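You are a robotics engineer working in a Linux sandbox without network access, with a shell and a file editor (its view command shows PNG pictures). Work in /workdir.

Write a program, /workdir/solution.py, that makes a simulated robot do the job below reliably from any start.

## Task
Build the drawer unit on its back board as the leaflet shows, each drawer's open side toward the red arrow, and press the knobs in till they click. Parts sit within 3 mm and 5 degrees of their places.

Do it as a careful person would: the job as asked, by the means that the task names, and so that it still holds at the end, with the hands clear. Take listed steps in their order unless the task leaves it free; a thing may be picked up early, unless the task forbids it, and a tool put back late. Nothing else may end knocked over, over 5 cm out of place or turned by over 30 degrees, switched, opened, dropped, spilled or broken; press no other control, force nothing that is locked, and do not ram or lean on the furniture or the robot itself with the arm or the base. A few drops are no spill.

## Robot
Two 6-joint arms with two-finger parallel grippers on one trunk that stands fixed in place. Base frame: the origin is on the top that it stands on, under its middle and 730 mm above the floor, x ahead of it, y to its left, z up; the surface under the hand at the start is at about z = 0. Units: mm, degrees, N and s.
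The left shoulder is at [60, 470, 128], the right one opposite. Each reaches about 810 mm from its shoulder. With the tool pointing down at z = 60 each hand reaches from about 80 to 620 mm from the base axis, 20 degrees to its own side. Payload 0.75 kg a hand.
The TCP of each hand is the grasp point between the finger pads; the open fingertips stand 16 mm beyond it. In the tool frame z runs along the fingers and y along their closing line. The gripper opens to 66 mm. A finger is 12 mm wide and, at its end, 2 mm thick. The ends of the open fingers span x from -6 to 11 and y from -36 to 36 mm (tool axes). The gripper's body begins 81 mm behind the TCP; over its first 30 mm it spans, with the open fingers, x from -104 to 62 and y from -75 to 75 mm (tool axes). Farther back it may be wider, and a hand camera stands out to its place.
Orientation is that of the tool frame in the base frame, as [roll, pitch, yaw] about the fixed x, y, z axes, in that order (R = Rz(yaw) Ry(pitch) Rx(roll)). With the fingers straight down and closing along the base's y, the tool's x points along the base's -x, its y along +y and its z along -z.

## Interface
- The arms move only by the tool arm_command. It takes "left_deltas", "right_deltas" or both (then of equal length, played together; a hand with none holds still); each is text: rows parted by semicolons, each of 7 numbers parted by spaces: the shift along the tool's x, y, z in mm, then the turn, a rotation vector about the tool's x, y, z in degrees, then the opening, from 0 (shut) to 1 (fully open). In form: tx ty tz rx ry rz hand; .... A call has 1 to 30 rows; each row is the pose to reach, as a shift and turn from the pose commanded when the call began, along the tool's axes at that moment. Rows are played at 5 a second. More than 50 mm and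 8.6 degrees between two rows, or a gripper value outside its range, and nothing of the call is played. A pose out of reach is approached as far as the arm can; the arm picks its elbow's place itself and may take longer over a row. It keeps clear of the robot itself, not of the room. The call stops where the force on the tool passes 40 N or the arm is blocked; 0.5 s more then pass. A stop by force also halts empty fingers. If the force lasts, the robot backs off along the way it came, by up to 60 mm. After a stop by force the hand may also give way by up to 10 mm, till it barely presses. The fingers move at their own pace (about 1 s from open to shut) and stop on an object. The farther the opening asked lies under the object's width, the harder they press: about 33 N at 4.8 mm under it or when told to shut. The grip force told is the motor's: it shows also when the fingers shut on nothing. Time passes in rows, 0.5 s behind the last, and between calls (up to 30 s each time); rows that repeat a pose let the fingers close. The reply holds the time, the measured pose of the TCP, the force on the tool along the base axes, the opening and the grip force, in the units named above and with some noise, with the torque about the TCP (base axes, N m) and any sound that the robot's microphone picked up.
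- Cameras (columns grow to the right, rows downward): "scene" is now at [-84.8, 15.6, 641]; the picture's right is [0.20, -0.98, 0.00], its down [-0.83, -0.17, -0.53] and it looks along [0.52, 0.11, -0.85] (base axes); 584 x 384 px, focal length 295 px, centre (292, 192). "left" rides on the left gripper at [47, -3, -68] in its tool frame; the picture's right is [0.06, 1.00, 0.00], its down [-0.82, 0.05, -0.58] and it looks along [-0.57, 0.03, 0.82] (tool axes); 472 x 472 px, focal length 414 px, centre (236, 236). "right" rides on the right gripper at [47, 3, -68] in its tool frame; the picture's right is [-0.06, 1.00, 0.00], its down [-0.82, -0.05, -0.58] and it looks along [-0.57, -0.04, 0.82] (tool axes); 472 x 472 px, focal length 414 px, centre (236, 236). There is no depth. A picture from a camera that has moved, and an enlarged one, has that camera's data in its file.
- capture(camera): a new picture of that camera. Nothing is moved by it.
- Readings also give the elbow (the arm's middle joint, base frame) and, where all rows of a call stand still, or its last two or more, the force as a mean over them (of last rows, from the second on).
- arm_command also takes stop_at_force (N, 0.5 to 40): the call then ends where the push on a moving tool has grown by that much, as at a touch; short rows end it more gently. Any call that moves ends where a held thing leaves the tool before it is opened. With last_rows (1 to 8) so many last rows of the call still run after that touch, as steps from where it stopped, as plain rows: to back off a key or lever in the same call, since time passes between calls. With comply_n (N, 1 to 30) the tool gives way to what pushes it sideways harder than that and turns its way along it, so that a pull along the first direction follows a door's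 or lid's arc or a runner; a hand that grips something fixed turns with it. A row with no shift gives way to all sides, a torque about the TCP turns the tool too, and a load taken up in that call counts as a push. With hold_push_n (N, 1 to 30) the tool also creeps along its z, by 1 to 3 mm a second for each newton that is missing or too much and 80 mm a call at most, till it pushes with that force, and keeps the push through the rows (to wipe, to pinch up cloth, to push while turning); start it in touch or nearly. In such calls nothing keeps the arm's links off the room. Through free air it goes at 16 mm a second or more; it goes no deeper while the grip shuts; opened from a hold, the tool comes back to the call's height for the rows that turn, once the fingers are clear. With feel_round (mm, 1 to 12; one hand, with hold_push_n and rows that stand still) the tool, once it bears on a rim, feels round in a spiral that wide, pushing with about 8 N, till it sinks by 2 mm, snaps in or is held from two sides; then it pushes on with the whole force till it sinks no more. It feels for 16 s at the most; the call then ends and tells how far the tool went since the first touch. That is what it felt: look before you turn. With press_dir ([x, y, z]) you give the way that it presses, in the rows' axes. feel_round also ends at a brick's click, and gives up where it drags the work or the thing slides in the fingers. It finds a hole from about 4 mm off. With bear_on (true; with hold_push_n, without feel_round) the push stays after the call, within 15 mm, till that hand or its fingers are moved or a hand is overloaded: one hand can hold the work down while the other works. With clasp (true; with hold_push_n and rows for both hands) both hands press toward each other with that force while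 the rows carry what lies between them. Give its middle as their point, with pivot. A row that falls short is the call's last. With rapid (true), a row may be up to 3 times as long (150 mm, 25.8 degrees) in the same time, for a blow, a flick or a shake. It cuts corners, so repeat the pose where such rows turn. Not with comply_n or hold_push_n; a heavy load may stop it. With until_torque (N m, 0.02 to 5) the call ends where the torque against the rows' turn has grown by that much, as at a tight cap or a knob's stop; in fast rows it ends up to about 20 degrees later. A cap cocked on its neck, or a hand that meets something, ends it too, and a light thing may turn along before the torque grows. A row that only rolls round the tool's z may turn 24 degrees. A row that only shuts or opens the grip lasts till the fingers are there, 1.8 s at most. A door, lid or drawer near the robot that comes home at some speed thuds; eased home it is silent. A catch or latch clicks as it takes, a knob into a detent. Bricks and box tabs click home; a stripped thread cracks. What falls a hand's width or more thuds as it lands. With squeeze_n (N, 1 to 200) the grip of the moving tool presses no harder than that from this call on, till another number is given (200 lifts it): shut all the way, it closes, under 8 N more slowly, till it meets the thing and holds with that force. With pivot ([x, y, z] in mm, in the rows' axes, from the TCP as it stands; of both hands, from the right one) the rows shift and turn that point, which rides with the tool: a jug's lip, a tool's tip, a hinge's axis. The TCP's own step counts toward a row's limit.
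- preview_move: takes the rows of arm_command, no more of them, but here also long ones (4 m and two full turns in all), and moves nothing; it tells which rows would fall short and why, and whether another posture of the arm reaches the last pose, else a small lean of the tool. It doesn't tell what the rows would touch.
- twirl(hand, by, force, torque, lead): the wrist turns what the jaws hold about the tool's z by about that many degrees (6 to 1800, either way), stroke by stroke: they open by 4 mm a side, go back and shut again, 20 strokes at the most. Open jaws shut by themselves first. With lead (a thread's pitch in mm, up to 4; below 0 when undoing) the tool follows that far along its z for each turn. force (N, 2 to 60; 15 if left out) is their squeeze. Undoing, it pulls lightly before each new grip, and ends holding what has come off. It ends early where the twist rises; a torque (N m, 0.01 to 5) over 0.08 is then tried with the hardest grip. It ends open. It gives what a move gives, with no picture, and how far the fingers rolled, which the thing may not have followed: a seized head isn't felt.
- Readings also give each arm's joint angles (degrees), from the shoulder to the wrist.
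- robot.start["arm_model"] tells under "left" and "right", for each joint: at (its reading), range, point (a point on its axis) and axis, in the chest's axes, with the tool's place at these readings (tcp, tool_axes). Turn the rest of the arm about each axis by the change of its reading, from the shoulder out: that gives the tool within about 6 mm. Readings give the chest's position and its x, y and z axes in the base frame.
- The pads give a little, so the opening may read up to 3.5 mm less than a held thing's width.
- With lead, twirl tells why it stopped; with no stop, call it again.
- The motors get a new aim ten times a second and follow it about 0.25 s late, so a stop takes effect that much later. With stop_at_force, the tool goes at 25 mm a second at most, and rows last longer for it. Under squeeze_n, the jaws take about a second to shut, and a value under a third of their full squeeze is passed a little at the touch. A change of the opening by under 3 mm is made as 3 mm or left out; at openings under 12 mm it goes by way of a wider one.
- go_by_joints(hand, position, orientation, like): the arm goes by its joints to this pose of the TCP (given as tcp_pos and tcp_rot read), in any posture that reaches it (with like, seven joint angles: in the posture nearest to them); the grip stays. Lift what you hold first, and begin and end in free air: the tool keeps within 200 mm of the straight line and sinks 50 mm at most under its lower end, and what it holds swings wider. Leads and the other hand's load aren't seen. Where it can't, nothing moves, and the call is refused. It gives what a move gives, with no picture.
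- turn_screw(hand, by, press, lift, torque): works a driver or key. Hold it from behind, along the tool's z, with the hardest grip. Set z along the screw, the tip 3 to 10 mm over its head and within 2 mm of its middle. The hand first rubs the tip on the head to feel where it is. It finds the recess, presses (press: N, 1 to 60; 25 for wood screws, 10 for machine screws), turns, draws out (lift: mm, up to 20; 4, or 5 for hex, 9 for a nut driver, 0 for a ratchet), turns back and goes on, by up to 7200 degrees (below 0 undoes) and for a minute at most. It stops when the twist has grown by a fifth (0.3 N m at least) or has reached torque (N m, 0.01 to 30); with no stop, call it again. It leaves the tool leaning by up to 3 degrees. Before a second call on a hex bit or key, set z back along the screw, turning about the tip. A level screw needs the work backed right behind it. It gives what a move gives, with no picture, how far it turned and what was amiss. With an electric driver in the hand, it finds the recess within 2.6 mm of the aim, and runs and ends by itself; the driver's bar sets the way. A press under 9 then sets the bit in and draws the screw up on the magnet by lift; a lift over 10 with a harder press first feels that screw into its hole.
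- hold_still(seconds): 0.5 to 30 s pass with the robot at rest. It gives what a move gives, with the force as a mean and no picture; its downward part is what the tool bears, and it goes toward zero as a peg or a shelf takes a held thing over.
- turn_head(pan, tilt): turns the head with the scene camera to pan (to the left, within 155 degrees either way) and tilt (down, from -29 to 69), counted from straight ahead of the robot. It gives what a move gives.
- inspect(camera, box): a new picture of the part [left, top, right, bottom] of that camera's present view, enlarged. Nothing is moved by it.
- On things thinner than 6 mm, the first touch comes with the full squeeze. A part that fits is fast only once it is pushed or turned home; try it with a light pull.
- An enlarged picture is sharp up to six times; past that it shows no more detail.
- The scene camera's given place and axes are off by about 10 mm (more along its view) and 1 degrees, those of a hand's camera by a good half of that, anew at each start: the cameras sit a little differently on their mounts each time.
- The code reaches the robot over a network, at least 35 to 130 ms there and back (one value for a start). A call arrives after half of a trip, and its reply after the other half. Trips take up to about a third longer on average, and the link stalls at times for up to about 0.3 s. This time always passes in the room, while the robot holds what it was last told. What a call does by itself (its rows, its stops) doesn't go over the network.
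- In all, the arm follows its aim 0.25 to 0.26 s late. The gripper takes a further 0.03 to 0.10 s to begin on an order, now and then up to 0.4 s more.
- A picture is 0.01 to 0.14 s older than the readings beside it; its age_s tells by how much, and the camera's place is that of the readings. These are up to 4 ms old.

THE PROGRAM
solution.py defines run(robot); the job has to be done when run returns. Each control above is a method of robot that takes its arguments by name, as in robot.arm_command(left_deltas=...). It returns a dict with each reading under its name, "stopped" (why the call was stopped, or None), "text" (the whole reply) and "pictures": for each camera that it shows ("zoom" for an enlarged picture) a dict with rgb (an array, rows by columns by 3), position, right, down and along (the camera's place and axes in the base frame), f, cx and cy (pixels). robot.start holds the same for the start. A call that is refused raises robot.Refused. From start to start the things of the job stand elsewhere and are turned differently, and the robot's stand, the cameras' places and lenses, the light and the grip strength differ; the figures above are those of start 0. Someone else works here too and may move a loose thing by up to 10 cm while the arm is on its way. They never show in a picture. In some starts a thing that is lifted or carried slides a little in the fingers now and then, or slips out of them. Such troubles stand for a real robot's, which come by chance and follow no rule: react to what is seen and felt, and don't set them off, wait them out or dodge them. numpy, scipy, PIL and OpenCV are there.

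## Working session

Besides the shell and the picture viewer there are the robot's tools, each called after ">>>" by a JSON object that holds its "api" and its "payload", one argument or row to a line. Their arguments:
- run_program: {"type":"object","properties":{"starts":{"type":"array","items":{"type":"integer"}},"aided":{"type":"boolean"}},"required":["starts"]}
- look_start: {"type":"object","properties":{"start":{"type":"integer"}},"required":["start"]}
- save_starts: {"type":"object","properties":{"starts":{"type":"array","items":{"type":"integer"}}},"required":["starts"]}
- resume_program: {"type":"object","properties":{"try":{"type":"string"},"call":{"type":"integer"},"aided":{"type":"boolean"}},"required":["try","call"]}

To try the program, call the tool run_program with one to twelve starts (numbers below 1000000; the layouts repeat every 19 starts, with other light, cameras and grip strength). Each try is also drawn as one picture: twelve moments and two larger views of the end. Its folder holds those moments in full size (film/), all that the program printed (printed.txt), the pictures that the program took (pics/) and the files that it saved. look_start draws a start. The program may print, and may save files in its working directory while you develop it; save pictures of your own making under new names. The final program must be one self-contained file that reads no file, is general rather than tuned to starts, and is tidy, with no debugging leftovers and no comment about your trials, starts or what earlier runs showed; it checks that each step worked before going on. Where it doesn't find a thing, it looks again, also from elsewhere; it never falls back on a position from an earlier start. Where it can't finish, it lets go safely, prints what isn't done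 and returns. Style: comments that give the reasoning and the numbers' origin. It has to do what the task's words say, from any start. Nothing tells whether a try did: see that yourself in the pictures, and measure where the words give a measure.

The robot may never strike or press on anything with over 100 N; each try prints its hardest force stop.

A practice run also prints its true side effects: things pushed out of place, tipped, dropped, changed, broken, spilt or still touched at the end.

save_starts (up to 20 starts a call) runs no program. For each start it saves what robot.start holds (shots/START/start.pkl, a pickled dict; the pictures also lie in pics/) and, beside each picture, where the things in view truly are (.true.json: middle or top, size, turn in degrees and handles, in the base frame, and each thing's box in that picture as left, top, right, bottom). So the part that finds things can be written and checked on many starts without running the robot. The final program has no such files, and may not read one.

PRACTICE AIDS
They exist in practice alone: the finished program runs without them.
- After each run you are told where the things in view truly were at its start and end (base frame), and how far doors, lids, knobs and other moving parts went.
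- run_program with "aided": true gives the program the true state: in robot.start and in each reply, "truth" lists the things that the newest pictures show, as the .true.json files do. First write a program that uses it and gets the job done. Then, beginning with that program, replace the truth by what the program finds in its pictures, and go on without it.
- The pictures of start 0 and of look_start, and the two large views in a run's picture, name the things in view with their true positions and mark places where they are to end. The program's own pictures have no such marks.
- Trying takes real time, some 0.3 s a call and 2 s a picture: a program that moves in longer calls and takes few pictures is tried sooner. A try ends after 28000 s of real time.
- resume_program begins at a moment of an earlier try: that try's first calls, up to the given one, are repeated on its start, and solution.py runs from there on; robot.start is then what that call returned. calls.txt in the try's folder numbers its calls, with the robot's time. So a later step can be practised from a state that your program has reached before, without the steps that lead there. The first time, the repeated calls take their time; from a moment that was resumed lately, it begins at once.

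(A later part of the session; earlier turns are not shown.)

```bash
cd /workdir; cat src/c_vision.py src/d_arm.py
```

```text
# ---------------------------------------------------------------- fitting shapes to pictures
class View:
    """A picture and the pose of its camera (x to the right, y down, z along the view)."""

    def __init__(self, picture, T=None):
        self.rgb = np.ascontiguousarray(picture["rgb"][..., :3]).astype(np.float32)
        self.size = np.array(self.rgb.shape[1::-1])
        self.f, self.centre = picture["f"], np.array([picture["cx"], picture["cy"]])
        u, _, vt = np.linalg.svd(np.c_[picture["right"], picture["down"], picture["along"]])
        self.given = pose(picture["position"], u @ vt)
        self.T = self.given if T is None else T
        self.maps = {}

    def pixels(self, local):
        return local[..., :2] / np.maximum(local[..., 2:], 1.0) * self.f + self.centre

    def project(self, points):
        return self.pixels(apply(inv(self.T), points))

    def on_level(self, pixel, z):
        """The point at height z that a pixel shows."""
        ray = self.T[:3, :3] @ np.r_[(np.asarray(pixel) - self.centre) / self.f, 1]
        return self.T[:3, 3] + ray * (z - self.T[2, 3]) / ray[2]

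    def shows(self, pixels, margin=0.0):
        return ((pixels > margin) & (pixels < self.size - margin)).all(-1)

    def colours(self, pixels):
        at = (np.atleast_2d(pixels).reshape(-1, np.shape(pixels)[-2] if np.ndim(pixels) > 1 else 1, 2) - 0.5)
        at = at.astype(np.float32)
        found = cv2.remap(self.rgb, at[..., 0], at[..., 1], cv2.INTER_CUBIC, borderMode=cv2.BORDER_REPLICATE)
        return found.reshape(np.shape(pixels)[:-1] + (3,))

    def edge_maps(self, blur):
        """For 12 directions: near 1 on an edge across that direction, falling off within `blur` pixels."""
        if blur not in self.maps:
            smooth = cv2.GaussianBlur(self.rgb, (0, 0), 0.8)
            gx, gy = (cv2.Sobel(smooth, cv2.CV_32F, i, 1 - i) / 8 for i in (1, 0))
            xx, xy, yy = (gx * gx).sum(2), (gx * gy).sum(2), (gy * gy).sum(2)
            strength, angle = np.sqrt(xx + yy), 0.5 * np.arctan2(2 * xy, xx - yy)
            strength = np.clip((strength - 3) / 12, 0, 1)       # grain stays under 3 levels a pixel
            maps = [strength * np.cos(angle - k * np.pi / 12) ** 16 for k in range(12)]
            self.maps[blur] = np.array([cv2.GaussianBlur(m.astype(np.float32), (0, 0), blur) for m in maps])
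        return self.maps[blur]


def shrunk(picture, f):
    """The picture, scaled down if its focal length is over f."""
    scale = min(1.0, f / picture["f"])
    rgb = cv2.resize(np.ascontiguousarray(picture["rgb"]), None, fx=scale, fy=scale, interpolation=cv2.INTER_AREA)
    return dict(picture, rgb=rgb, **{key: picture[key] * scale for key in ("f", "cx", "cy")})


def hidden(points, eye, things):
    """Which of the points lie behind a box of the things, as seen from the eye."""
    behind = np.zeros(len(points), bool)
    for thing in things:
        local = inv(thing.T)
        start = apply(local, points)
        step = apply(local, eye) - start
        step[abs(step) < 1e-9] = 1e-9
        boxes = np.reshape(thing.shape.boxes, (-1, 2, 1, 3))
        a, b = (boxes[:, 0] - start) / step, (boxes[:, 1] - start) / step
        behind |= (np.maximum(np.minimum(a, b).max(2), 0) < np.minimum(np.maximum(a, b).min(2), 1)).any(0)
    return behind


def visible_edges(view, camera, shape, T, others=(), spacing=3.0):
    """Points and directions (in the shape's frame) of the edges that the camera sees of a shape at T."""
    relative = inv(camera) @ T
    eye = inv(relative)[:3, 3]
    point, along, first, second, rounding = np.split(shape.samples, [3, 6, 9, 12], axis=1)
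    sight = unit(eye - point)
    facing = np.c_[(first * sight).sum(1), (second * sight).sum(1)]
    # A rounded edge shows where the line of sight grazes it, or, between two faces in view, at its middle.
    between = unit(first + second)
    grazing = unit(np.cross(along, sight))
    grazing *= np.sign((grazing * between).sum(1, keepdims=True))
    outline = facing.min(1, keepdims=True) < 0
    seen = point + np.maximum(rounding, 0) * (np.where(outline, grazing, between) - first - second)
    local = apply(relative, seen)
    keep = np.where(rounding < 0, outline & (facing.max(1, keepdims=True) > 0), facing.max(1, keepdims=True) > 0.04)[:, 0]
    keep &= (local[:, 2] > 15) & view.shows(view.pixels(local), 4)
    keep &= np.linalg.norm(np.cross(along, sight), axis=1) > 0.15
    index = np.flatnonzero(keep)
    cells = np.floor(view.pixels(local[index]) / spacing).astype(int)
    index = index[np.unique(cells[:, 0] * 4096 + cells[:, 1], return_index=True)[1]]
    clear = apply(T, point[index] + 0.15 * between[index] + 0.3 * sight[index])
    index = index[~hidden(clear, camera[:3, 3], [Thing("", shape, T), *others])]
    return seen[index], along[index]


def image_normals(view, relative, points, along):
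    pixels = view.pixels(apply(relative, points))
    tangent = unit(view.pixels(apply(relative, points + 0.1 * along)) - pixels)
    return pixels, np.c_[-tangent[:, 1], tangent[:, 0]]


def find_edges(view, pixels, normals, reach):
    """How far along each normal the nearest good edge lies, and its contrast (0 where there is none)."""
    if not len(pixels):
        return np.zeros((2, 0))
    steps, reach = np.arange(-np.ceil(reach.max()) - 2.5, np.ceil(reach.max()) + 2.6, 0.5), reach[:, None]
    line = pixels[:, None] + steps[:, None] * normals[:, None]
    sideways = np.c_[normals[:, 1], -normals[:, 0]][:, None]
    profile = sum(view.colours(line + k * sideways) for k in (-1.2, 0, 1.2)) / 3
    slope = np.linalg.norm(gaussian_filter1d(profile, 1.4, axis=1, order=1), axis=2) * 2
    peak = np.zeros(slope.shape, bool)
    peak[:, 1:-1] = (slope[:, 1:-1] >= slope[:, :-2]) & (slope[:, 1:-1] > slope[:, 2:])
    merit = np.sqrt(slope) * peak * (abs(steps) <= reach) * np.exp(-0.5 * (steps / reach) ** 2)
    rows, best = np.arange(len(pixels)), np.clip(merit.argmax(1), 1, len(steps) - 2)
    before, top, after = (slope[rows, best + k] for k in (-1, 0, 1))
    offset = steps[best] + 0.25 * (before - after) / np.minimum(before - 2 * top + after, -1e-6)
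    return offset, np.where((merit[rows, best] > 0) & (top > 6), top, 0.0)


class Fit:
    """Finds the numbers x that lay shapes on the edges in pictures.

    links: (view, shape, place, others), where place(x) gives the camera's and the shape's pose.
    spread: how far each number is expected to lie from 0.
    """

    def __init__(self, links, spread, reaches=(6, 4, 2.5, 1.5), start=None):
        self.links, self.spread = links, np.array(spread, float)
        self.x = np.zeros(len(spread)) if start is None else np.array(start, float)
        for reach in reaches:
            self.match(reach)
            for _ in range(3):
                self.improve(max(0.35, reach / 4))
        self.match(reaches[-1])
        on_edge = [abs(miss) < 0.8 for miss in np.split(self.misses(self.x), np.cumsum([len(m[0]) for m in self.matches])[:-1])]
        self.hits = np.array([each.sum() for each in on_edge])
        self.share = self.hits.sum() / max(1, self.expected.sum())
        # To choose between fits: edges found count for a fit, and edges missed against it.
        self.merit = np.concatenate([m[4][each] for m, each in zip(self.matches, on_edge)]).sum() - 0.6 * self.votes

    def match(self, reach):
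        self.matches, self.expected, self.votes = [], np.zeros(len(self.links), int), 0.0
        for k, (view, shape, place, others) in enumerate(self.links):
            camera, T = place(self.x)
            points, along = visible_edges(view, camera, shape, T, others)
            pixels, normals = image_normals(view, inv(camera) @ T, points, along)
            # The shapes are true to about a third of a millimetre, which is more than a pixel close to a camera.
            coarse = np.maximum(0.35 * view.f / apply(inv(camera) @ T, points)[:, 2], 1.0)
            offset, contrast = find_edges(view, pixels, normals, np.maximum(reach, 1.5 * coarse))
            # The points of one straight edge share their error, so together they count as 12 at the most.
            lines = np.round(np.c_[9 * along, np.cross(points, along) / 3]) @ 101.0 ** np.arange(6)
            _, line, counts = np.unique(lines, return_inverse=True, return_counts=True)
            votes, good = 1 / (1 + counts[line] / 12), contrast > 0
            self.expected[k], self.votes = len(points), self.votes + votes.sum()
            self.matches.append((points[good], (pixels + offset[:, None] * normals)[good],
                                 (normals / coarse[:, None])[good], np.minimum(contrast[good] / 25, 1.0), votes[good]))

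    def misses(self, x):
        result = []
        for (view, _, place, _), (points, pixels, normals, *_) in zip(self.links, self.matches):
            camera, T = place(x)
            result.append(((view.pixels(apply(inv(camera) @ T, points)) - pixels) * normals).sum(1))
        return np.concatenate(result)

    def improve(self, tolerance):
        miss = self.misses(self.x)
        slopes = np.stack([(self.misses(self.x + 1e-3 * e) - miss) / 1e-3 for e in np.eye(len(self.x))], 1)
        # An edge of good contrast is found to about 0.8 pixels.
        weight = np.concatenate([m[3] * m[4] for m in self.matches]) / (1 + (miss / tolerance) ** 2) / 0.8 ** 2
        self.covariance = np.linalg.inv((slopes.T * weight) @ slopes + np.diag(self.spread ** -2))
        self.x = self.x - self.covariance @ ((slopes.T * weight) @ miss + self.x / self.spread ** 2)


def edge_scores(view, relatives, points, along, blur):
    """The mean edge strength under a shape's points, for each of many poses in the camera's frame."""
    maps, relatives, scores = view.edge_maps(blur), np.asarray(relatives, np.float32), []
    ends = np.r_[np.c_[points, np.ones(len(points))], np.c_[along, np.zeros(len(points))]].T.astype(np.float32)
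    for part in np.array_split(relatives, 1 + len(relatives) // 400):
        (x, dx), (y, dy), (z, dz) = (np.hsplit(part[:, k] @ ends, 2) for k in range(3))
        x, y = x / np.maximum(z, 1), y / np.maximum(z, 1)
        direction = (np.arctan2(dx - x * dz, y * dz - dy) * np.float32(12 / np.pi) + 24.5).astype(np.int32) % 12
        column, row = ((v * np.float32(view.f) + np.float32(c)).astype(np.int32) for v, c in zip((x, y), view.centre))
        inside = (column > 0) & (column < view.size[0]) & (row > 0) & (row < view.size[1])
        scores.append((maps.take((direction * view.size[1] + row) * view.size[0] + column, mode="clip") * inside).mean(1))
    return np.concatenate(scores)


def search(view, shape, T, reach, yaws, step, count=1, apart=40.0):
    """The poses, shifted from T by up to reach along x and y and turned by the yaws, that best fall on edges."""
    offsets = np.mgrid[-reach[0]:reach[0] + 1:step, -reach[1]:reach[1] + 1:step, :1].reshape(3, -1).T
    offsets = offsets[view.shows(view.project(T[:3, 3] + offsets))]
    pixel = np.linalg.norm(T[:3, 3] - view.T[:3, 3]) / view.f
    blur = float(np.clip(round(0.6 * step / pixel), 1, 6))
    scores, turned = np.zeros((len(yaws), len(offsets))), [pose(T[:3, 3], (turn(z=yaw) @ T)[:3, :3]) for yaw in yaws]
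    for k, each in enumerate(turned):
        points, along = visible_edges(view, view.T, shape, each, (), 2 * blur)
        relatives = np.tile(inv(view.T) @ each, (len(offsets), 1, 1))
        relatives[:, :3, 3] += offsets @ view.T[:3, :3]
        if len(points) and len(offsets):
            scores[k] = edge_scores(view, relatives, points[::1 + len(points) // 90], along[::1 + len(points) // 90], blur)
    found = []
    while len(found) < count and scores.size and scores.max() > 0:
        k, best = np.unravel_index(scores.argmax(), scores.shape)
        found.append(shift(*offsets[best]) @ turned[k])
        scores[:, np.linalg.norm(offsets - offsets[best], axis=1) < apart] = 0
    return found


def likeliest(views, thing, poses, others, count=4):
    """Those of many poses near a thing's own that best fall on edges in the views, and that differ by 5 mm or more."""
    poses, scores, found = np.asarray(poses), np.zeros(len(poses)), []
    for view in views:
        points, along = visible_edges(view, view.T, thing.shape, thing.T, others, 6)
        if len(points) > 10:
            sparse = slice(None, None, 1 + len(points) // 150)
            score = edge_scores(view, inv(view.T) @ poses, points[sparse], along[sparse], 4.0)
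            scores += (score - score.mean()) / (score.std() + 1e-9)
    corners = poses[:, :3] @ np.insert(thing.shape.corners(), 3, 1, axis=1).T
    while len(found) < count and scores.max() > -np.inf:
        found.append(poses[scores.argmax()])
        scores[abs(corners - corners[scores.argmax()]).max((1, 2)) < 5] = -np.inf
    return found


def slid(T, x, y, yaw):
    """A pose moved over the table, and turned about the vertical through its own origin."""
    return pose(T[:3, 3] + [x, y, 0], (turn(z=yaw) @ T)[:3, :3])


def settle(view, shape, T, others=(), reaches=(5, 3, 2, 1.5)):
    """Slides a shape over the table onto the edges near it; gives the share of its edges found, and its pose."""
    fit = Fit([(view, shape, lambda x: (view.T, slid(T, *x)), others)], [8, 8, 10], reaches)
    return fit.share * (fit.hits[0] >= 12), slid(T, *fit.x)


def aim_view(view, things, others, reach):
    """The camera poses, up to `reach` pixels off the view's own, from which the things' edges best fall on edges."""
    edges = [visible_edges(view, view.T, t.shape, t.T, [o for o in things + others if o is not t], 8) for t in things]
    points = np.concatenate([apply(t.T, e[0]) for t, e in zip(things, edges)])
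    along = np.concatenate([e[1] @ t.T[:3, :3].T for t, e in zip(things, edges)])
    if len(points) < 20:
        return []
    step, sparse = reach / 22, slice(None, None, 1 + len(points) // 200)
    # Turning the camera stands in for shifting it sideways, too; the roll and the distance are off in proportion.
    trials = np.mgrid[-22:23, -22:23, -3:4, -1:2].reshape(4, -1).T
    relatives = np.tile(np.eye(4), (len(trials), 1, 1))
    relatives[:, :3, :3] = Rotation.from_rotvec(trials[:, :3] * [1, 1, 3.5] * step / view.f).as_matrix()
    relatives[:, 2, 3] = trials[:, 3] * 3 * step
    relatives = relatives @ inv(view.T)
    scores, found = edge_scores(view, relatives, points[sparse], along[sparse], max(2.0, round(0.7 * step))), []
    for _ in range(3):
        found.append(inv(relatives[scores.argmax()]))
        scores[abs(trials - trials[scores.argmax()])[:, :2].max(1) < 3] = 0
    return found


def blobs(mask, least):
    """Middle, area and mask of each patch of a mask."""
    count, labels, stats, middles = cv2.connectedComponentsWithStats(mask.astype(np.uint8))
    return [(middles[i] + 0.5, stats[i, 4], labels == i) for i in range(1, count) if stats[i, 4] >= least]


# ---------------------------------------------------------------- one arm
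JOINTS = [0, 1, 3, 4, 5, 6]         # of the seven readings, the third never moves
# The joints' servo, measured by comparing commands with readings: degrees of give for each N m, degrees of sag for
# each N m of the arm's own weight, and the degrees by which friction holds a joint back. The shoulder's friction
# grows with its load, and is greater on the way up.
GIVE = np.array([0.3, 0.46, 0.28, 1.1, 0.7, 4.0])
SAG = np.array([0.0, -0.175, -0.105, -0.7, -0.3, 0.0])
FRICTION = np.array([0.16, 0.51, 0.44, 0.15, 0.23, 0.22])
LOADED_FRICTION = np.array([0.0, 0.08, 0.0, 0.0, 0.0, 0.0])
SKEW = np.array([0.0, -0.2, 0.0, 0.0, 0.0, 0.0])
FULL_OPENING = 66.0
TIP = 16.0                          # the fingertips beyond the TCP
PAD = np.array([4.5, 0.0, TIP])     # the middle of their ends
FRONT_TIP = np.array([9.0, 0.0, TIP])     # their corner on the camera's side
WRIST = (0.0, 0.0, -199.7)          # where the wrist's axes meet, by the arm's model
WAIST_LIMIT = 77.0                  # turned farther inward, preview_move says that an arm would meet the robot's body
FULL_STRETCH = 597.0                # shoulder to wrist: the links' 306 and 300 mm with the elbow still bent by 20 degrees


def finger_shape(opening):
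    """The fingers' outlines as the hand's camera sees them, in the tool's frame (triangulated in its pictures)."""
    shape, to_camera = Shape(), unit([1, 0, -1])
    for s in (1, -1):
        def at(x, y, z):
            return [x, s * (y + opening / 2), z]
        shape.edge(at(10, 0, TIP), at(-1.1, -0.1, 15.8), to_camera, to_camera, spacing=0.5)
        shape.edge(at(-1.1, -0.1, 15.8), at(-17.45, 4.5, -30), to_camera, to_camera, spacing=1)
        shape.edge(at(8.9, 1.44, TIP), at(15.76, 18.03, -20), to_camera, to_camera, spacing=0.6)
    return shape


@lru_cache(maxsize=None)
def hand_shape(opening, camera=False):
    """Boxes round the fingers, which widen toward their roots, and round the gripper's body."""
    shape = Shape()
    for s in (1, -1):
        for z in np.arange(TIP, -60, -6.0):
            back = TIP - z + 6
            shape.box([-1.5 - 0.36 * back, s * (opening / 2 + 0.09 * (back - 6)), z],
                      [10 + 0.2 * back, s * (opening / 2 + min(2 + 0.46 * back, 23)), z - 6])
    if camera:
        shape.box([25, -26, -56], [68, 26, -115])
    return shape.box([-25, -78, -62], [25, 78, -112]).box([-104, -35, -81], [25, 35, -190])


LINK = Shape().box([-34, -34, 0], [34, 34, 300])        # the upper arm and the forearm, with their motors


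class Arm:
    """Knows where a hand truly is, and what to command to bring it somewhere."""

    def __init__(self, side, start):
        model, chest = start["arm_model"][side], np.array(start["chest position"])
        self.side = side
        self.zero, self.limits = np.array(model["at"])[JOINTS], np.array(model["range"])[JOINTS]
        self.limits = self.limits + [4.0, -4.0]
        self.limits[0, 1] = WAIST_LIMIT - 0.8       # commands run ahead of the joint by up to that much
        self.points, self.axes = np.array(model["point"])[JOINTS] + chest, unit(np.array(model["axis"])[JOINTS])
        self.home = pose(model["tcp"] + chest, Rotation.from_matrix(np.array(model["tool_axes"]).T).as_matrix())
        self.offsets = np.zeros(6)          # true joint angles less their readings
        self.base = np.eye(4)               # the robot in the frame of the things, which is the scene camera's reckoning
        self.trim = np.eye(4)               # the same, as the last picture showed it for the place where it was taken
        self.aim, self.command = None, None     # the last command, as joint angles and as the pose that the robot keeps
        self.aim_opening, self.held = FULL_OPENING, None
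        self.sightings, self.finger_fits, self.looked = [], [], False
        self.read(start, lost=True)
        self.given_mount = inv(self.reading) @ View(start["pictures"][side]).given
        self.mount = self.given_mount       # the camera in the tool's frame

    def chain(self, q):
        """The tool's pose, and a point and the axis of each joint."""
        R, p, points, axes = np.eye(3), np.zeros(3), [], []
        for point, axis, angle in zip(self.points, self.axes, np.radians(q - self.zero)):
            points.append(R @ point + p)
            axes.append(R @ axis)
            R = R @ cv2.Rodrigues(axis * angle)[0]
            p = points[-1] - R @ point
        return pose(p, R) @ self.home, np.array(points), np.array(axes)

    def toward(self, q, goal):
        """How the tool moves with the joints (base axes), and how far it is from a goal."""
        T, points, axes = self.chain(q)
        twist = np.degrees(cv2.Rodrigues(goal[:3, :3] @ T[:3, :3].T)[0].ravel())
        return np.r_[np.radians(np.cross(axes, T[:3, 3] - points)).T, axes.T], np.r_[goal[:3, 3] - T[:3, 3], twist]

    def solve(self, goal, q, margin=0.0):
        """The joint readings near q at which the tool is truly at the goal, or None."""
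        q, goal = q + self.offsets, inv(self.trim) @ goal
        for _ in range(25):
            slopes, miss = self.toward(q, goal)
            if abs(miss).max() < 0.003:
                q = q - self.offsets
                inside = (q > self.limits[:, 0] + margin).all() and (q < self.limits[:, 1] - margin).all()
                return q if inside else None
            step = np.linalg.solve(slopes.T @ slopes + 1e-5 * np.eye(6), slopes.T @ miss)
            q = q + step * min(1.0, 25 / abs(step).max())
        return None

    def stretch(self, goal):
        return np.linalg.norm(apply(goal, WRIST) - self.shoulder)

    def waist(self, goal):
        x, y, _ = apply(inv(self.base) @ goal, WRIST) - self.points[1]
        return self.axes[0, 2] * np.degrees(np.arctan2(y, x)) - self.offsets[0]

    def in_range(self, goal):
        """Whether the wrist can be where a tool pose needs it, with a little to spare for corrections."""
        return self.stretch(goal) < FULL_STRETCH - 4 and self.waist(goal) < WAIST_LIMIT - 1.8

    def reach(self, goal):
        """Joint readings for a tool pose, with the elbow up and the wrist bent down; None if out of reach."""
        if self.stretch(goal) > FULL_STRETCH:
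            return None
        q = np.array([self.waist(goal), 10, 80, 0, 90, 0])
        q[5] = np.sign(self.axes[5] @ self.home[:3, 2]) * heading(inv(self.chain(q)[0]) @ goal)
        q = self.solve(goal, q, margin=-180)
        return None if q is None else self.solve(goal, np.r_[q[:5], wrap(q[5])])

    def moments(self, q):
        """The N m on each joint from the arm's own weight, and from a newton that hangs in the fingers."""
        T, p, axes = self.chain(q)
        middles = [p[1] + 0.7 * (p[2] - p[1]), (p[2] + p[3]) / 2, (p[3] + p[4]) / 2, p[4], apply(T, [-10, 0, -115]), apply(T, [0, 0, 30])]
        levers = np.triu((np.cross(UP, np.array(middles) - p[:, None]) * axes[:, None]).sum(2), -1) / 1000
        return levers[:, :5] @ [7.7, 3.1, 4.0, 1.1, 5.9], levers[:, 5]      # N, as usual for an arm of this size

    def aim_for(self, q, lead=0.0):
        """The command that brings the joints to q. lead: 1 or -1 for a joint on its way up or down, 0 for one at rest."""
        own, hanging = self.moments(q)
        weight = WEIGHTS[self.held.name] if self.held else 0.0
        return q + SAG * own - GIVE * hanging * weight + SKEW + (FRICTION + LOADED_FRICTION * abs(own)) * lead

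    def read(self, reply, lost=False):
        """Takes in a reply. After a stop the robot's own commanded pose is lost and has to be reckoned anew."""
        key = self.side + "_"
        self.reading = pose(reply[key + "tcp_pos"], Rotation.from_euler("xyz", reply[key + "tcp_rot"], True).as_matrix())
        self.force, self.opening = np.array(reply[key + "contact_force"]), reply[key + "grip_width"]
        # The joints are told to 0.1 degrees only; the tool's position, told to 0.1 mm, refines them.
        q = np.array(reply[key + "joint angles"])[JOINTS]
        slopes, miss = self.toward(q, self.reading)
        self.q = q + np.linalg.solve(slopes.T @ slopes + np.eye(6), slopes.T @ miss)
        # The force told is what the motors strain against, so it shows how far the command lies ahead.
        _, points, axes = self.chain(self.q)
        strain = (axes * (np.cross(points[4] - points, self.force) / 1000 + reply[key + "torque"])).sum(1)
        aim = self.q + SAG * self.moments(self.q)[0] - GIVE * strain
        self.aim, guess = aim if lost else self.aim, self.chain(aim)[0]
        self.guesses = 1 if lost else min(self.guesses + 1, 25)         # a running mean evens out their noise
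        self.command = guess if lost else self.command @ from_step(to_step(inv(self.command) @ guess) / self.guesses)

    def tool_at(self, q):
        return self.trim @ self.chain(q + self.offsets)[0]

    @property
    def tool(self):
        return self.tool_at(self.q)

    @property
    def shoulder(self):
        return apply(self.base, self.points[1])

    def body(self, q, opening, camera=True):
        """The hand, the forearm and the upper arm at some joint readings."""
        T, points, axes = self.chain(q + self.offsets)
        parts = [Thing("hand", hand_shape(round(opening), camera), self.trim @ T)]
        for start, end in ((points[4], points[2]), (points[2], points[1])):
            along = unit(end - start)
            parts.append(Thing("link", LINK, self.trim @ pose(start, np.c_[np.cross(axes[2], along), axes[2], along])))
        return parts

    @property
    def blinds(self):
        """What of the arm may be in a camera's way."""
        return self.body(self.q, self.opening, camera=False)

    @property
    def load(self):
        """The held thing where it is now."""
        return Thing(self.held.name, self.held.shape, self.tool @ self.held.T)

    def path(self, goals, q=None, pace=1.0, rows=1):
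        """Joint readings, a row apart, along straight lines through the goals; None if out of reach."""
        q = self.q if q is None else q
        here, path = self.tool_at(q), []
        for goal in goals:
            shifting = goal[:3, 3] - here[:3, 3]
            turning = to_step(inv(here) @ goal)[3:]
            # Well inside the 50 mm and 8.6 degrees that a row may take, to leave room for easing in and out.
            count = max(rows, int(np.ceil(max(np.linalg.norm(shifting) / 36, np.linalg.norm(turning) / 6.2) / pace)))
            for k in range(1, count + 1):
                part = k / count - 0.2 * np.sin(2 * np.pi * k / count) / (2 * np.pi)
                last, q = q, self.solve(shift(*(part * shifting)) @ here @ turn(*(part * turning)), q)
                if q is None or abs(q - last).max() > 20:
                    return None
                path.append(q)
            here = goal
        return path

    def swing(self, goal, hump):
        """A path by the joints to the readings `goal`; it begins and ends with the shoulder's lift by `hump` degrees."""
        def along(count):
            parts = np.arange(1, count + 1) / count
            ways, lifts = (parts - ease * np.sin(2 * np.pi * parts) / (2 * np.pi) for ease in (0.7 if hump else 0.3, 0.3))
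            return [self.q + way * (goal - self.q) + hump * np.sin(np.pi * lift) * np.array([0, -1, 0, 0, 1, 0])
                    for way, lift in zip(ways, lifts)]
        trial = along(12)
        return along(max(2, int(np.ceil(13 * max(self.row_share(a, b) for a, b in zip([self.q] + trial, trial))))))

    def row_share(self, a, b):
        """The step between two joint readings, in rows of the largest size allowed."""
        step = to_step(inv(self.chain(a)[0]) @ self.chain(b)[0])
        return max(np.linalg.norm(step[:3]) / 47, np.linalg.norm(step[3:]) / 8.2)

    def pressing_path(self, steps):
        """A path through (tool pose, force, its point, rows): the soft joints are sent as far ahead as gives that force."""
        q, ahead, path = self.q, np.zeros(6), []
        for goal, force, point, rows in steps:
            part = self.path([goal], q, rows=rows)
            if part is None:
                return None
            q = part[-1]
            _, points, axes = self.chain(q + self.offsets)
            before, ahead = ahead, GIVE * (axes * np.cross(apply(inv(self.base), point) - points, force)).sum(1) / 1000
            path += [each + before + (ahead - before) * (k + 1) / len(part) for k, each in enumerate(part)]
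        return path

    def aims(self, path, settle=True):
        """Joint commands for a path: each joint is led by its friction, then left without strain so as not to creep."""
        aims, lead = [], np.zeros(6)
        for before, q in zip([self.q] + path, path):
            lead = np.clip(lead + (q - before) / 0.06, -1, 1)
            aims.append(self.aim_for(q, lead))
        return aims + [aims[-1]] * 3 + [self.aim_for(path[-1])] if settle else aims

    def spaced(self, aims):
        """The same commands, with more between those that lie too far apart for one row."""
        spaced = []
        for last, aim in zip([self.aim] + aims, aims):
            spaced += list(np.linspace(last, aim, 2 + int(self.row_share(last, aim) + (0 if spaced else 0.3)))[1:])
        return spaced

    def rows(self, aims):
        """The text of rows for joint commands; the last of them becomes the commanded pose."""
        poses = [self.chain(aim)[0] for aim in aims]
        steps = [to_step(inv(self.command) @ T) for T in poses]
        self.aim, self.command = aims[-1], poses[-1]
        return ";".join(" ".join("%.3f" % v for v in [*step, self.aim_opening / FULL_OPENING]) for step in steps)
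```

```bash
cd /workdir; cat src/e_rig.py src/f_find.py
```

```text
# ---------------------------------------------------------------- the robot as a whole
class Trouble(Exception):
    """A step did not work."""


def clearance(points, things, enough=30.0):
    """The least distance from the points to the things' boxes; below 0 where they are inside."""
    for thing in things:
        local, boxes = apply(inv(thing.T), points), np.array(thing.shape.boxes)
        local = local[((local > boxes[:, 0].min(0) - enough) & (local < boxes[:, 1].max(0) + enough)).all(1)]
        if len(local):
            outside = np.maximum(boxes[:, :1] - local, local - boxes[:, 1:])
            enough = min(enough, (np.linalg.norm(np.maximum(outside, 0), axis=2) + np.minimum(outside.max(2), 0)).min())
    return enough


@lru_cache(maxsize=None)
def slides(step):
    """Ways in which a thing can move between the pads: along the tool's x and z, and round its y."""
    return np.array([shift(x * step, 0, z * step) @ turn(y=angle)
                     for x in range(-8, 9) for z in range(-6, 13) for angle in range(-27, 28, 3)])


class Rig:
    """Both arms and the cameras, and the things on the table that they have to keep clear of."""

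    def __init__(self, robot):
        self.robot = robot
        self.left, self.right = self.arms = [Arm(side, robot.start) for side in ("left", "right")]
        self.scene = View(robot.start["pictures"]["scene"])
        self.things = [Thing("pole", POLE, np.eye(4))]
        self.calibration = np.zeros(27)
        self.clicked = False

    def other(self, arm):
        return self.right if arm is self.left else self.left

    def besides(self, *things):
        return [each for each in self.things if each not in things]

    # ---- moving
    def send(self, arm, aims, **options):
        """Plays joint commands, and listens for a knob's click meanwhile."""
        aims = arm.spaced(aims)
        for part in np.array_split(aims, (len(aims) + 29) // 30):
            try:
                reply = self.robot.arm_command(**{arm.side + "_deltas": arm.rows(part)}, **options)
            except self.robot.Refused as refusal:
                reply = dict(self.robot.hold_still(seconds=0.5), stopped=str(refusal))
            cut = reply["stopped"] or ("out of reach" in reply["text"] and "a row was out of reach")
            for each in self.arms:
                each.read(reply, lost=each is arm and bool(cut))
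            self.clicked |= any(word in str(reply.get("heard")) for word in ("click", "snap"))
            if cut:
                raise Trouble("the %s arm stopped: %s" % (arm.side, cut))

    def move(self, arm, *goals, pace=1.0, settle=True):
        """Moves the tool along straight lines."""
        path = arm.path(goals, pace=pace)
        if path is None:
            raise Trouble("the %s hand can't reach a pose" % arm.side)
        self.send(arm, arm.aims(path, settle))

    def press(self, arm, steps):
        path = arm.pressing_path(steps)
        if path is None:
            raise Trouble("the %s hand can't reach a pose" % arm.side)
        self.send(arm, arm.aims(path, settle=False))

    def room(self, arm, q, opening, held=None, more=()):
        """How far the arm at some readings, with what it holds, stays from the table and the things."""
        hand, forearm, _ = arm.body(q, opening)
        points = [apply(hand.T, hand.shape.cloud()), apply(forearm.T, LINK.cloud(18))]
        if held:
            points.append(apply(hand.T @ held.T, held.shape.cloud()))
        points = np.concatenate(points)
        return min(clearance(points, [*self.things, *more]), points[:, 2].min() + 5)        # touching the mat does no harm

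    def travel(self, arm, goal, settle=True):
        """Swings the arm to a pose in free air, as high over the things between as it has to."""
        def room(q):
            return self.room(arm, q, max(arm.opening, arm.aim_opening * (not arm.held)), arm.held, other_hand)

        arm.trim, other_hand = arm.base, self.other(arm).blinds[:1]
        q = arm.reach(goal)
        if q is not None:
            ends = room(arm.q) - 2, room(q) - 2
            for margin, hump in ((m, h) for m in (25, 10) for h in (0, 3, 6, 10, 15, 22, 30)):
                path = arm.swing(q, hump)
                path = [arm.q] + [each for a, b in zip([arm.q] + path, path) for each in ((a + b) / 2, b)]
                # The margin asked for grows by 3 mm a half row from what there is at either end.
                if all(room(each) > min(margin, ends[0] + 3 * k - 6, ends[1] + 3 * (len(path) - k) - 9)
                       for k, each in enumerate(path)):
                    self.send(arm, arm.aims(path[2::2], settle))
                    return
        raise Trouble("the %s arm has no free way" % arm.side)

    def park(self, arm):
        """Takes the arm out of the other's way and out of the scene camera's sight of the work."""
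        spot = shift(*arm.shoulder + [240, 0, 132])
        if np.linalg.norm(arm.tool[:3, 3] - spot[:3, 3]) > 50:
            self.travel(arm, spot @ DOWN)

    def grip(self, arm, opening, rows=6, **options):
        arm.aim_opening = opening
        self.send(arm, [arm.aim_for(arm.q)] * rows, **options)

    # ---- looking
    def hand_view(self, arm):
        view = View(self.robot.capture(camera=arm.side)["pictures"][arm.side])
        if not arm.looked:          # the pictures of the start were taken on the move
            arm.mount = arm.given_mount = inv(arm.reading) @ view.given
            arm.looked = True
        # The picture tells the camera's pose by the readings at that moment, more finely than a move's reply.
        slopes, miss = arm.toward(arm.q, view.given @ inv(arm.given_mount))
        arm.q = arm.q + np.linalg.solve(slopes.T @ slopes + 1e-4 * np.eye(6), slopes.T @ miss)
        view.T = arm.tool @ arm.mount
        return view

    def scene_view(self, points, margin=3):
        """An enlarged scene picture that holds the points."""
        pixels = self.scene.project(points)
        low = np.clip(pixels.min(0) - margin, 0, self.scene.size - 20)
        high = np.clip(pixels.max(0) + margin, low + 20, self.scene.size)
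        reply = self.robot.inspect(camera="scene", box=[int(v) for v in (*low, *high)])
        # Enlarged more than to about 0.6 mm a pixel, faint edges are too soft to be found.
        return View(shrunk(reply["pictures"]["zoom"], 1100), self.scene.T)

    def measure(self, arm, loose=(), scene=True, trials=(), pressed=False):
        """Fits things near the hand, the held thing and the hand's own error to fresh pictures; gives if all were found.

        loose: pairs of a thing and how far it may be off, as a step in its frame.
        trials: other poses to try for the last of them. A held thing is tried as if it had slid between the pads.
        pressed: the held thing has just been pushed down, so it won't have sunk between them.
        """
        views = [self.hand_view(arm)]
        things, slacks = [thing for thing, _ in loose], [slack for _, slack in loose]
        pad = arm.tool @ shift(*PAD - [0, 0, 6])
        if arm.held:
            size = np.ptp(arm.held.shape.corners(), axis=0).max()
            things.append(arm.load)
            slacks.append((2, 0.5, 2, 0.7, max(1.5, 130 / size), 0.7))      # between the pads a thing slides and swivels
            trials = pad @ slides(min(2.5, size / 26)) @ inv(pad) @ arm.load.T
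        if scene:
            views.append(self.scene_view(np.concatenate([t.corners for t in things]), margin=8))
        blinds = [t for t in self.besides(*things) if t.name != "leaflet"
                  and np.linalg.norm(t.T[:2, 3] - things[0].T[:2, 3]) < 250] + arm.blinds
        # The calibration leaves 1 to 2 mm and a quarter degree.
        spread = np.r_[1.2, 1.2, 1.5, 0.5, 0.5, 0.5, np.ravel(slacks)]

        def attempt(last, reaches):
            starts = [Thing(t.name, t.shape, T) for t, T in zip(things, [t.T for t in things[:-1]] + [last])]

            @lru_cache(maxsize=1)
            def poses(*x):
                steps = np.zeros(len(spread))
                steps[spread > 0] = x
                error, *steps = [from_step(step) for step in steps.reshape(-1, 6)]
                found = [t.T @ step for t, step in zip(starts, steps)]
                if arm.held:
                    found[-1] = pad @ error @ steps[-1] @ inv(pad) @ last
                return [pad @ error @ inv(pad) @ views[0].T, self.scene.T] + found

            fit = Fit([(view, t.shape, lambda x, i=i, k=k: (poses(*x)[i], poses(*x)[2 + k]),
                        blinds + [o for o in starts if o is not t])
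                       for k, t in enumerate(starts) for i, view in enumerate(views)], spread[spread > 0], reaches)
            hits, expected = (counts.reshape(len(things), -1).sum(1) for counts in (fit.hits, fit.expected))
            # A fit that is far from what was expected has to be clearly better.
            moved = np.linalg.norm(apply(last, things[-1].shape.corners()) - things[-1].corners, axis=1).mean()
            surprise = ((fit.x / fit.spread) ** 2).sum() + (moved / 1.5) ** 2
            sunk = things[-1].corners[:, 2].mean() - apply(poses(*fit.x)[-1], things[-1].shape.corners())[:, 2].mean()
            merit = fit.merit - 3 * np.log1p(surprise / 4) - 3 * pressed * max(0.0, sunk - 1.5)
            note('  measure', [t.name for t in things], fit.hits, fit.expected, fit.x, round(merit))
            return merit, hits / np.maximum(expected, 20), poses(*fit.x)

        results = [attempt(things[-1].T, reaches) for reaches in ((5, 4, 2.5, 1.5), (14, 11, 8, 6, 4, 2.5, 1.5))]
        if len(trials) and (not loose or max(shares[-1] for _, shares, _ in results) < 0.85):
            results += [attempt(T, (8, 6, 4, 2.5, 1.5)) for T in likeliest(views, things[-1], trials, blinds + things[:-1])]
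        _, shares, (camera, _, *found) = max(results, key=lambda result: result[0])
        if shares.min() < 0.55:
            return False
        arm.trim = camera @ inv(views[0].T) @ arm.trim
        for thing, T in zip(things, found):
            thing.T = T
        if arm.held:
            arm.held.T = inv(arm.tool) @ found[-1]
            note('  held', to_step(arm.held.T @ self.taken.grip.T))
        return True

    # ---- calibrating
    def looking_at(self, arm, point, turned, height):
        """The upright tool pose at a height from which the hand's camera sees a point just above the fingers."""
        x, y, _ = point - arm.shoulder
        tool = turn(z=np.degrees(np.arctan2(y, x)) + turned) @ DOWN
        camera = tool @ arm.given_mount
        sight = camera[:3, :3] @ unit([0, -0.12, 1])
        return shift(*(point + sight * (height + camera[2, 3] - point[2]) / sight[2] - camera[:3, 3])) @ tool

    def fit_fingers(self, arm, view):
        """Where the camera sits on the hand, from the fingers in its picture."""
        fingers = finger_shape(arm.opening)
        points, along = visible_edges(view, arm.given_mount, fingers, np.eye(4))
        trials = np.array([shift(x, y) for x in range(-18, 19) for y in range(-18, 19)])
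        found = []
        for ahead in range(-30, 31, 2):
            relatives = shift(z=ahead) @ trials @ inv(arm.given_mount)
            scores = edge_scores(view, relatives, points[::3], along[::3], 2.0)
            found.append((scores.max(), inv(relatives[scores.argmax()])))
        fits = [(Fit([(view, fingers, lambda x: (mount @ from_step(x), np.eye(4)), ())], [5, 5, 5, 0.8, 0.8, 0.8]), mount)
                for _, mount in sorted(found, key=lambda f: -f[0])[:5]]
        fit, mount = max(fits, key=lambda f: f[0].share)
        note('  fingers', fit.share, to_step(inv(arm.given_mount) @ mount @ from_step(fit.x)))
        if fit.share > 0.8:
            arm.finger_fits.append((mount @ from_step(fit.x), fit.covariance))

    def sight(self, arm):
        """Takes a hand picture of the things and calibrates with it; gives whether they were found."""
        view = self.hand_view(arm)
        if len(arm.finger_fits) < 2:
            self.fit_fingers(arm, view)
            self.calibrate()
            view.T = arm.tool @ arm.mount
        things = [t for t in self.things if t.name not in ("pole", "leaflet", "rack")
                  and view.shows(view.project(apply(t.T, t.shape.samples[::9, :3]))).mean() > 0.1]
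        # Uncalibrated, the camera may point 6 degrees off and stand 30 mm off, which makes 130 pixels.
        for start in aim_view(view, things, arm.blinds, 130 if len(arm.sightings) < 2 else 60) if things else ():
            camera = lru_cache(maxsize=1)(lambda *x: start @ from_step(x))
            links = [(view, t.shape, lambda x, t=t: (camera(*x), t.T), [o for o in things if o is not t] + arm.blinds)
                     for t in things]
            fit = Fit(links, [15, 15, 15, 4, 4, 4], (20, 16, 13, 10, 7, 4, 2.5, 1.5))
            note('  sight', arm.side, fit.share, fit.hits.sum(), to_step(inv(camera(*fit.x)) @ view.T))
            if fit.share > 0.65 and fit.hits.sum() > 200:
                arm.sightings.append((arm.q, camera(*fit.x), fit.covariance))
                self.calibrate()
                return True
        return False

    def calibrate(self):
        """The robot's place, the joints' offsets and the cameras' mounts that explain all sightings best."""
        slack = np.diag([0.5, 0.5, 0.5, 0.1, 0.1, 0.1]) ** 2        # what play in the joints leaves unexplained
        # By the interface: 10 mm and a degree for the scene camera, 2 to 6 degrees at a hand, half the first for a mount.
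        spread = np.r_[12, 12, 1, [2, 0.8, 1, 2, 1.5, 3, 6, 6, 10, 0.6, 0.6, 0.6] * 2]

        def whitened(seen, reckoned, covariance):
            return np.linalg.solve(np.linalg.cholesky(covariance), to_step(inv(seen) @ reckoned))

        def misses(x):
            self.calibration, parts = x, [x / spread]
            for arm, own in zip(self.arms, x[3:].reshape(2, 12)):
                arm.base = arm.trim = flat(*x[:3])
                arm.offsets, arm.mount = own[:6], arm.given_mount @ from_step(own[6:])
                parts += [whitened(mount, arm.mount, covariance + slack / 9) for mount, covariance in arm.finger_fits]
                parts += [whitened(camera, arm.tool_at(q) @ arm.mount, covariance + slack) for q, camera, covariance in arm.sightings]
            return np.concatenate(parts)

        x = least_squares(misses, self.calibration, max_nfev=6).x
        r = misses(least_squares(misses, x, loss="cauchy", f_scale=3, max_nfev=8).x)
        note('  calibration', self.calibration[:3], self.left.offsets, self.right.offsets, abs(r[27:]).max(initial=0))
        self.things[0].T = self.left.base


# ---------------------------------------------------------------- finding things in a picture
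def best_of(view, shape, poses, others=()):
    """The share and pose of the best fit among some poses."""
    return max([settle(view, shape, T, others) for T in poses], key=lambda fit: fit[0], default=(0.0, None))


def inside(point, thing, margin=0.0):
    """Whether a point lies over a thing's footprint."""
    corners, local = thing.shape.corners(), apply(inv(thing.T), point)
    return ((local > corners.min(0) - margin) & (local < corners.max(0) + margin))[:2].all()


def find_drawers(view, others, wanted, closer):
    """Drawers that stand on their backs; closer(points) gives a better view. The hole tells a front's way round."""
    def free(T):
        return not any(inside(T[:3, 3], thing, 20 * (thing.name != "drawer")) for thing in others + drawers) \
            and not hidden(apply(T, [[0, 0, FRONT_TOP]]), view.T[:3, 3], others)[0]

    def either_way(view, poses):
        return best_of(view, DRAWER_FRONT, [T @ turn(z=yaw) for T in poses for yaw in (0, 180)])

    drawers = []
    poses = search(view, DRAWER_FRONT, shift(280, -20), (320, 380), np.arange(0, 360, 12), 4, count=60, apart=30)
    for share, T in sorted((either_way(view, [T]) for T in list(filter(free, poses))[:20]), key=lambda fit: -fit[0])[:wanted + 4]:
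        if len(drawers) < wanted and share > 0.5 and free(T):
            near = closer(apply(T, DRAWER.corners()))
            share, T = either_way(near, [T] + search(near, DRAWER_FRONT, T, (16, 16), np.arange(0, 360, 5), 2, count=2, apart=5))
            note('  front', share, T[:2, 3])
            if share > 0.72 and free(T) and settle(near, DRAWER, T, others + drawers, (2, 1.5))[0] > 0.65:
                drawers.append(Thing("drawer", DRAWER, T))
                drawers[-1].view = near
    for drawer in drawers:
        ratio = shade(drawer.view, drawer, others + [each for each in drawers if each is not drawer])
        note('  shade', float(ratio))
        drawer.colour = "dark" if ratio < 0.62 else "pale" if ratio > 0.74 else None
        del drawer.view
    return drawers


def shade(view, drawer, others):
    """How bright a front's rim is beside the pale wall under it. Glare can whiten the front's face, but not its rim."""
    ratios, eye = [], view.T[:3, 3]
    # Of the open side only the walls' edges show, so it serves only where no other side does.
    for yaw, depth, along in ((90, 28.5, 19), (-90, 28.5, 19), (180, 23.5, 23), (0, 23.5, 26)):
        side = drawer.T @ turn(z=yaw)
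        if unit(eye - apply(side, [0, 0, 82])) @ side[:3, 1] > 0.12 and (yaw or not ratios):
            rim, wall = (apply(side, [[x, y, z] for x in np.linspace(-along, along, 7 if yaw else 2)])
                         for y, z in ((depth + 2.1, 81), (depth + 0.1, 45)))
            free = ~hidden(wall, eye, others)
            ratios += list((view.colours(view.project(rim)).sum(1) / view.colours(view.project(wall)).sum(1))[free])
    return np.median(ratios) if ratios else np.nan


def brass(rgb):
    """Brass is a far deeper yellow than any of the woods."""
    red, green, blue = np.moveaxis(rgb + 1.0, -1, 0)
    return (blue < 0.42 * red) & (green > 0.55 * red) & (green < 1.05 * red) & (red > 35)


def find_knobs(view, others, blinds):
    """Knobs that lie on the table or stand in their strip."""
    found, pixel = [], np.linalg.norm(view.on_level(view.size / 2, 0) - view.T[:3, 3]) / view.f
    mask = brass(cv2.GaussianBlur(view.rgb, (0, 0), 1.0))
    for middle, area, _ in blobs(mask, 50 / pixel ** 2):
        reach = [np.sqrt(area) * pixel * 0.6 + 4] * 2
        for rest, yaws, height in ((LYING, np.arange(0, 360, 15), 9), (STANDING, [0], 30)):
            spot = view.on_level(middle, height) * [1, 1, 0]
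            under = [thing.shape for thing in others if inside(spot, thing, 0 if rest is LYING else -5)]
            if under == ([] if rest is LYING else [STRIP]):
                frame = Shape().add(KNOB, rest)
                for T in search(view, frame, shift(*spot), reach, yaws, 1.5, count=4, apart=4):
                    share, T = settle(view, frame, T, others + blinds, (4, 2.5, 1.5))
                    found.append((share, T @ rest))
    knobs = []
    for share, T in sorted(found, key=lambda f: -f[0]):
        head = apply(T, [0, 0, 20])
        if share > 0.5 and all(np.linalg.norm(apply(knob.T, [0, 0, 20]) - head) > 16 for knob in knobs):
            knobs.append(Thing("knob", KNOB, T))
            knobs[-1].share = share
    return knobs
```

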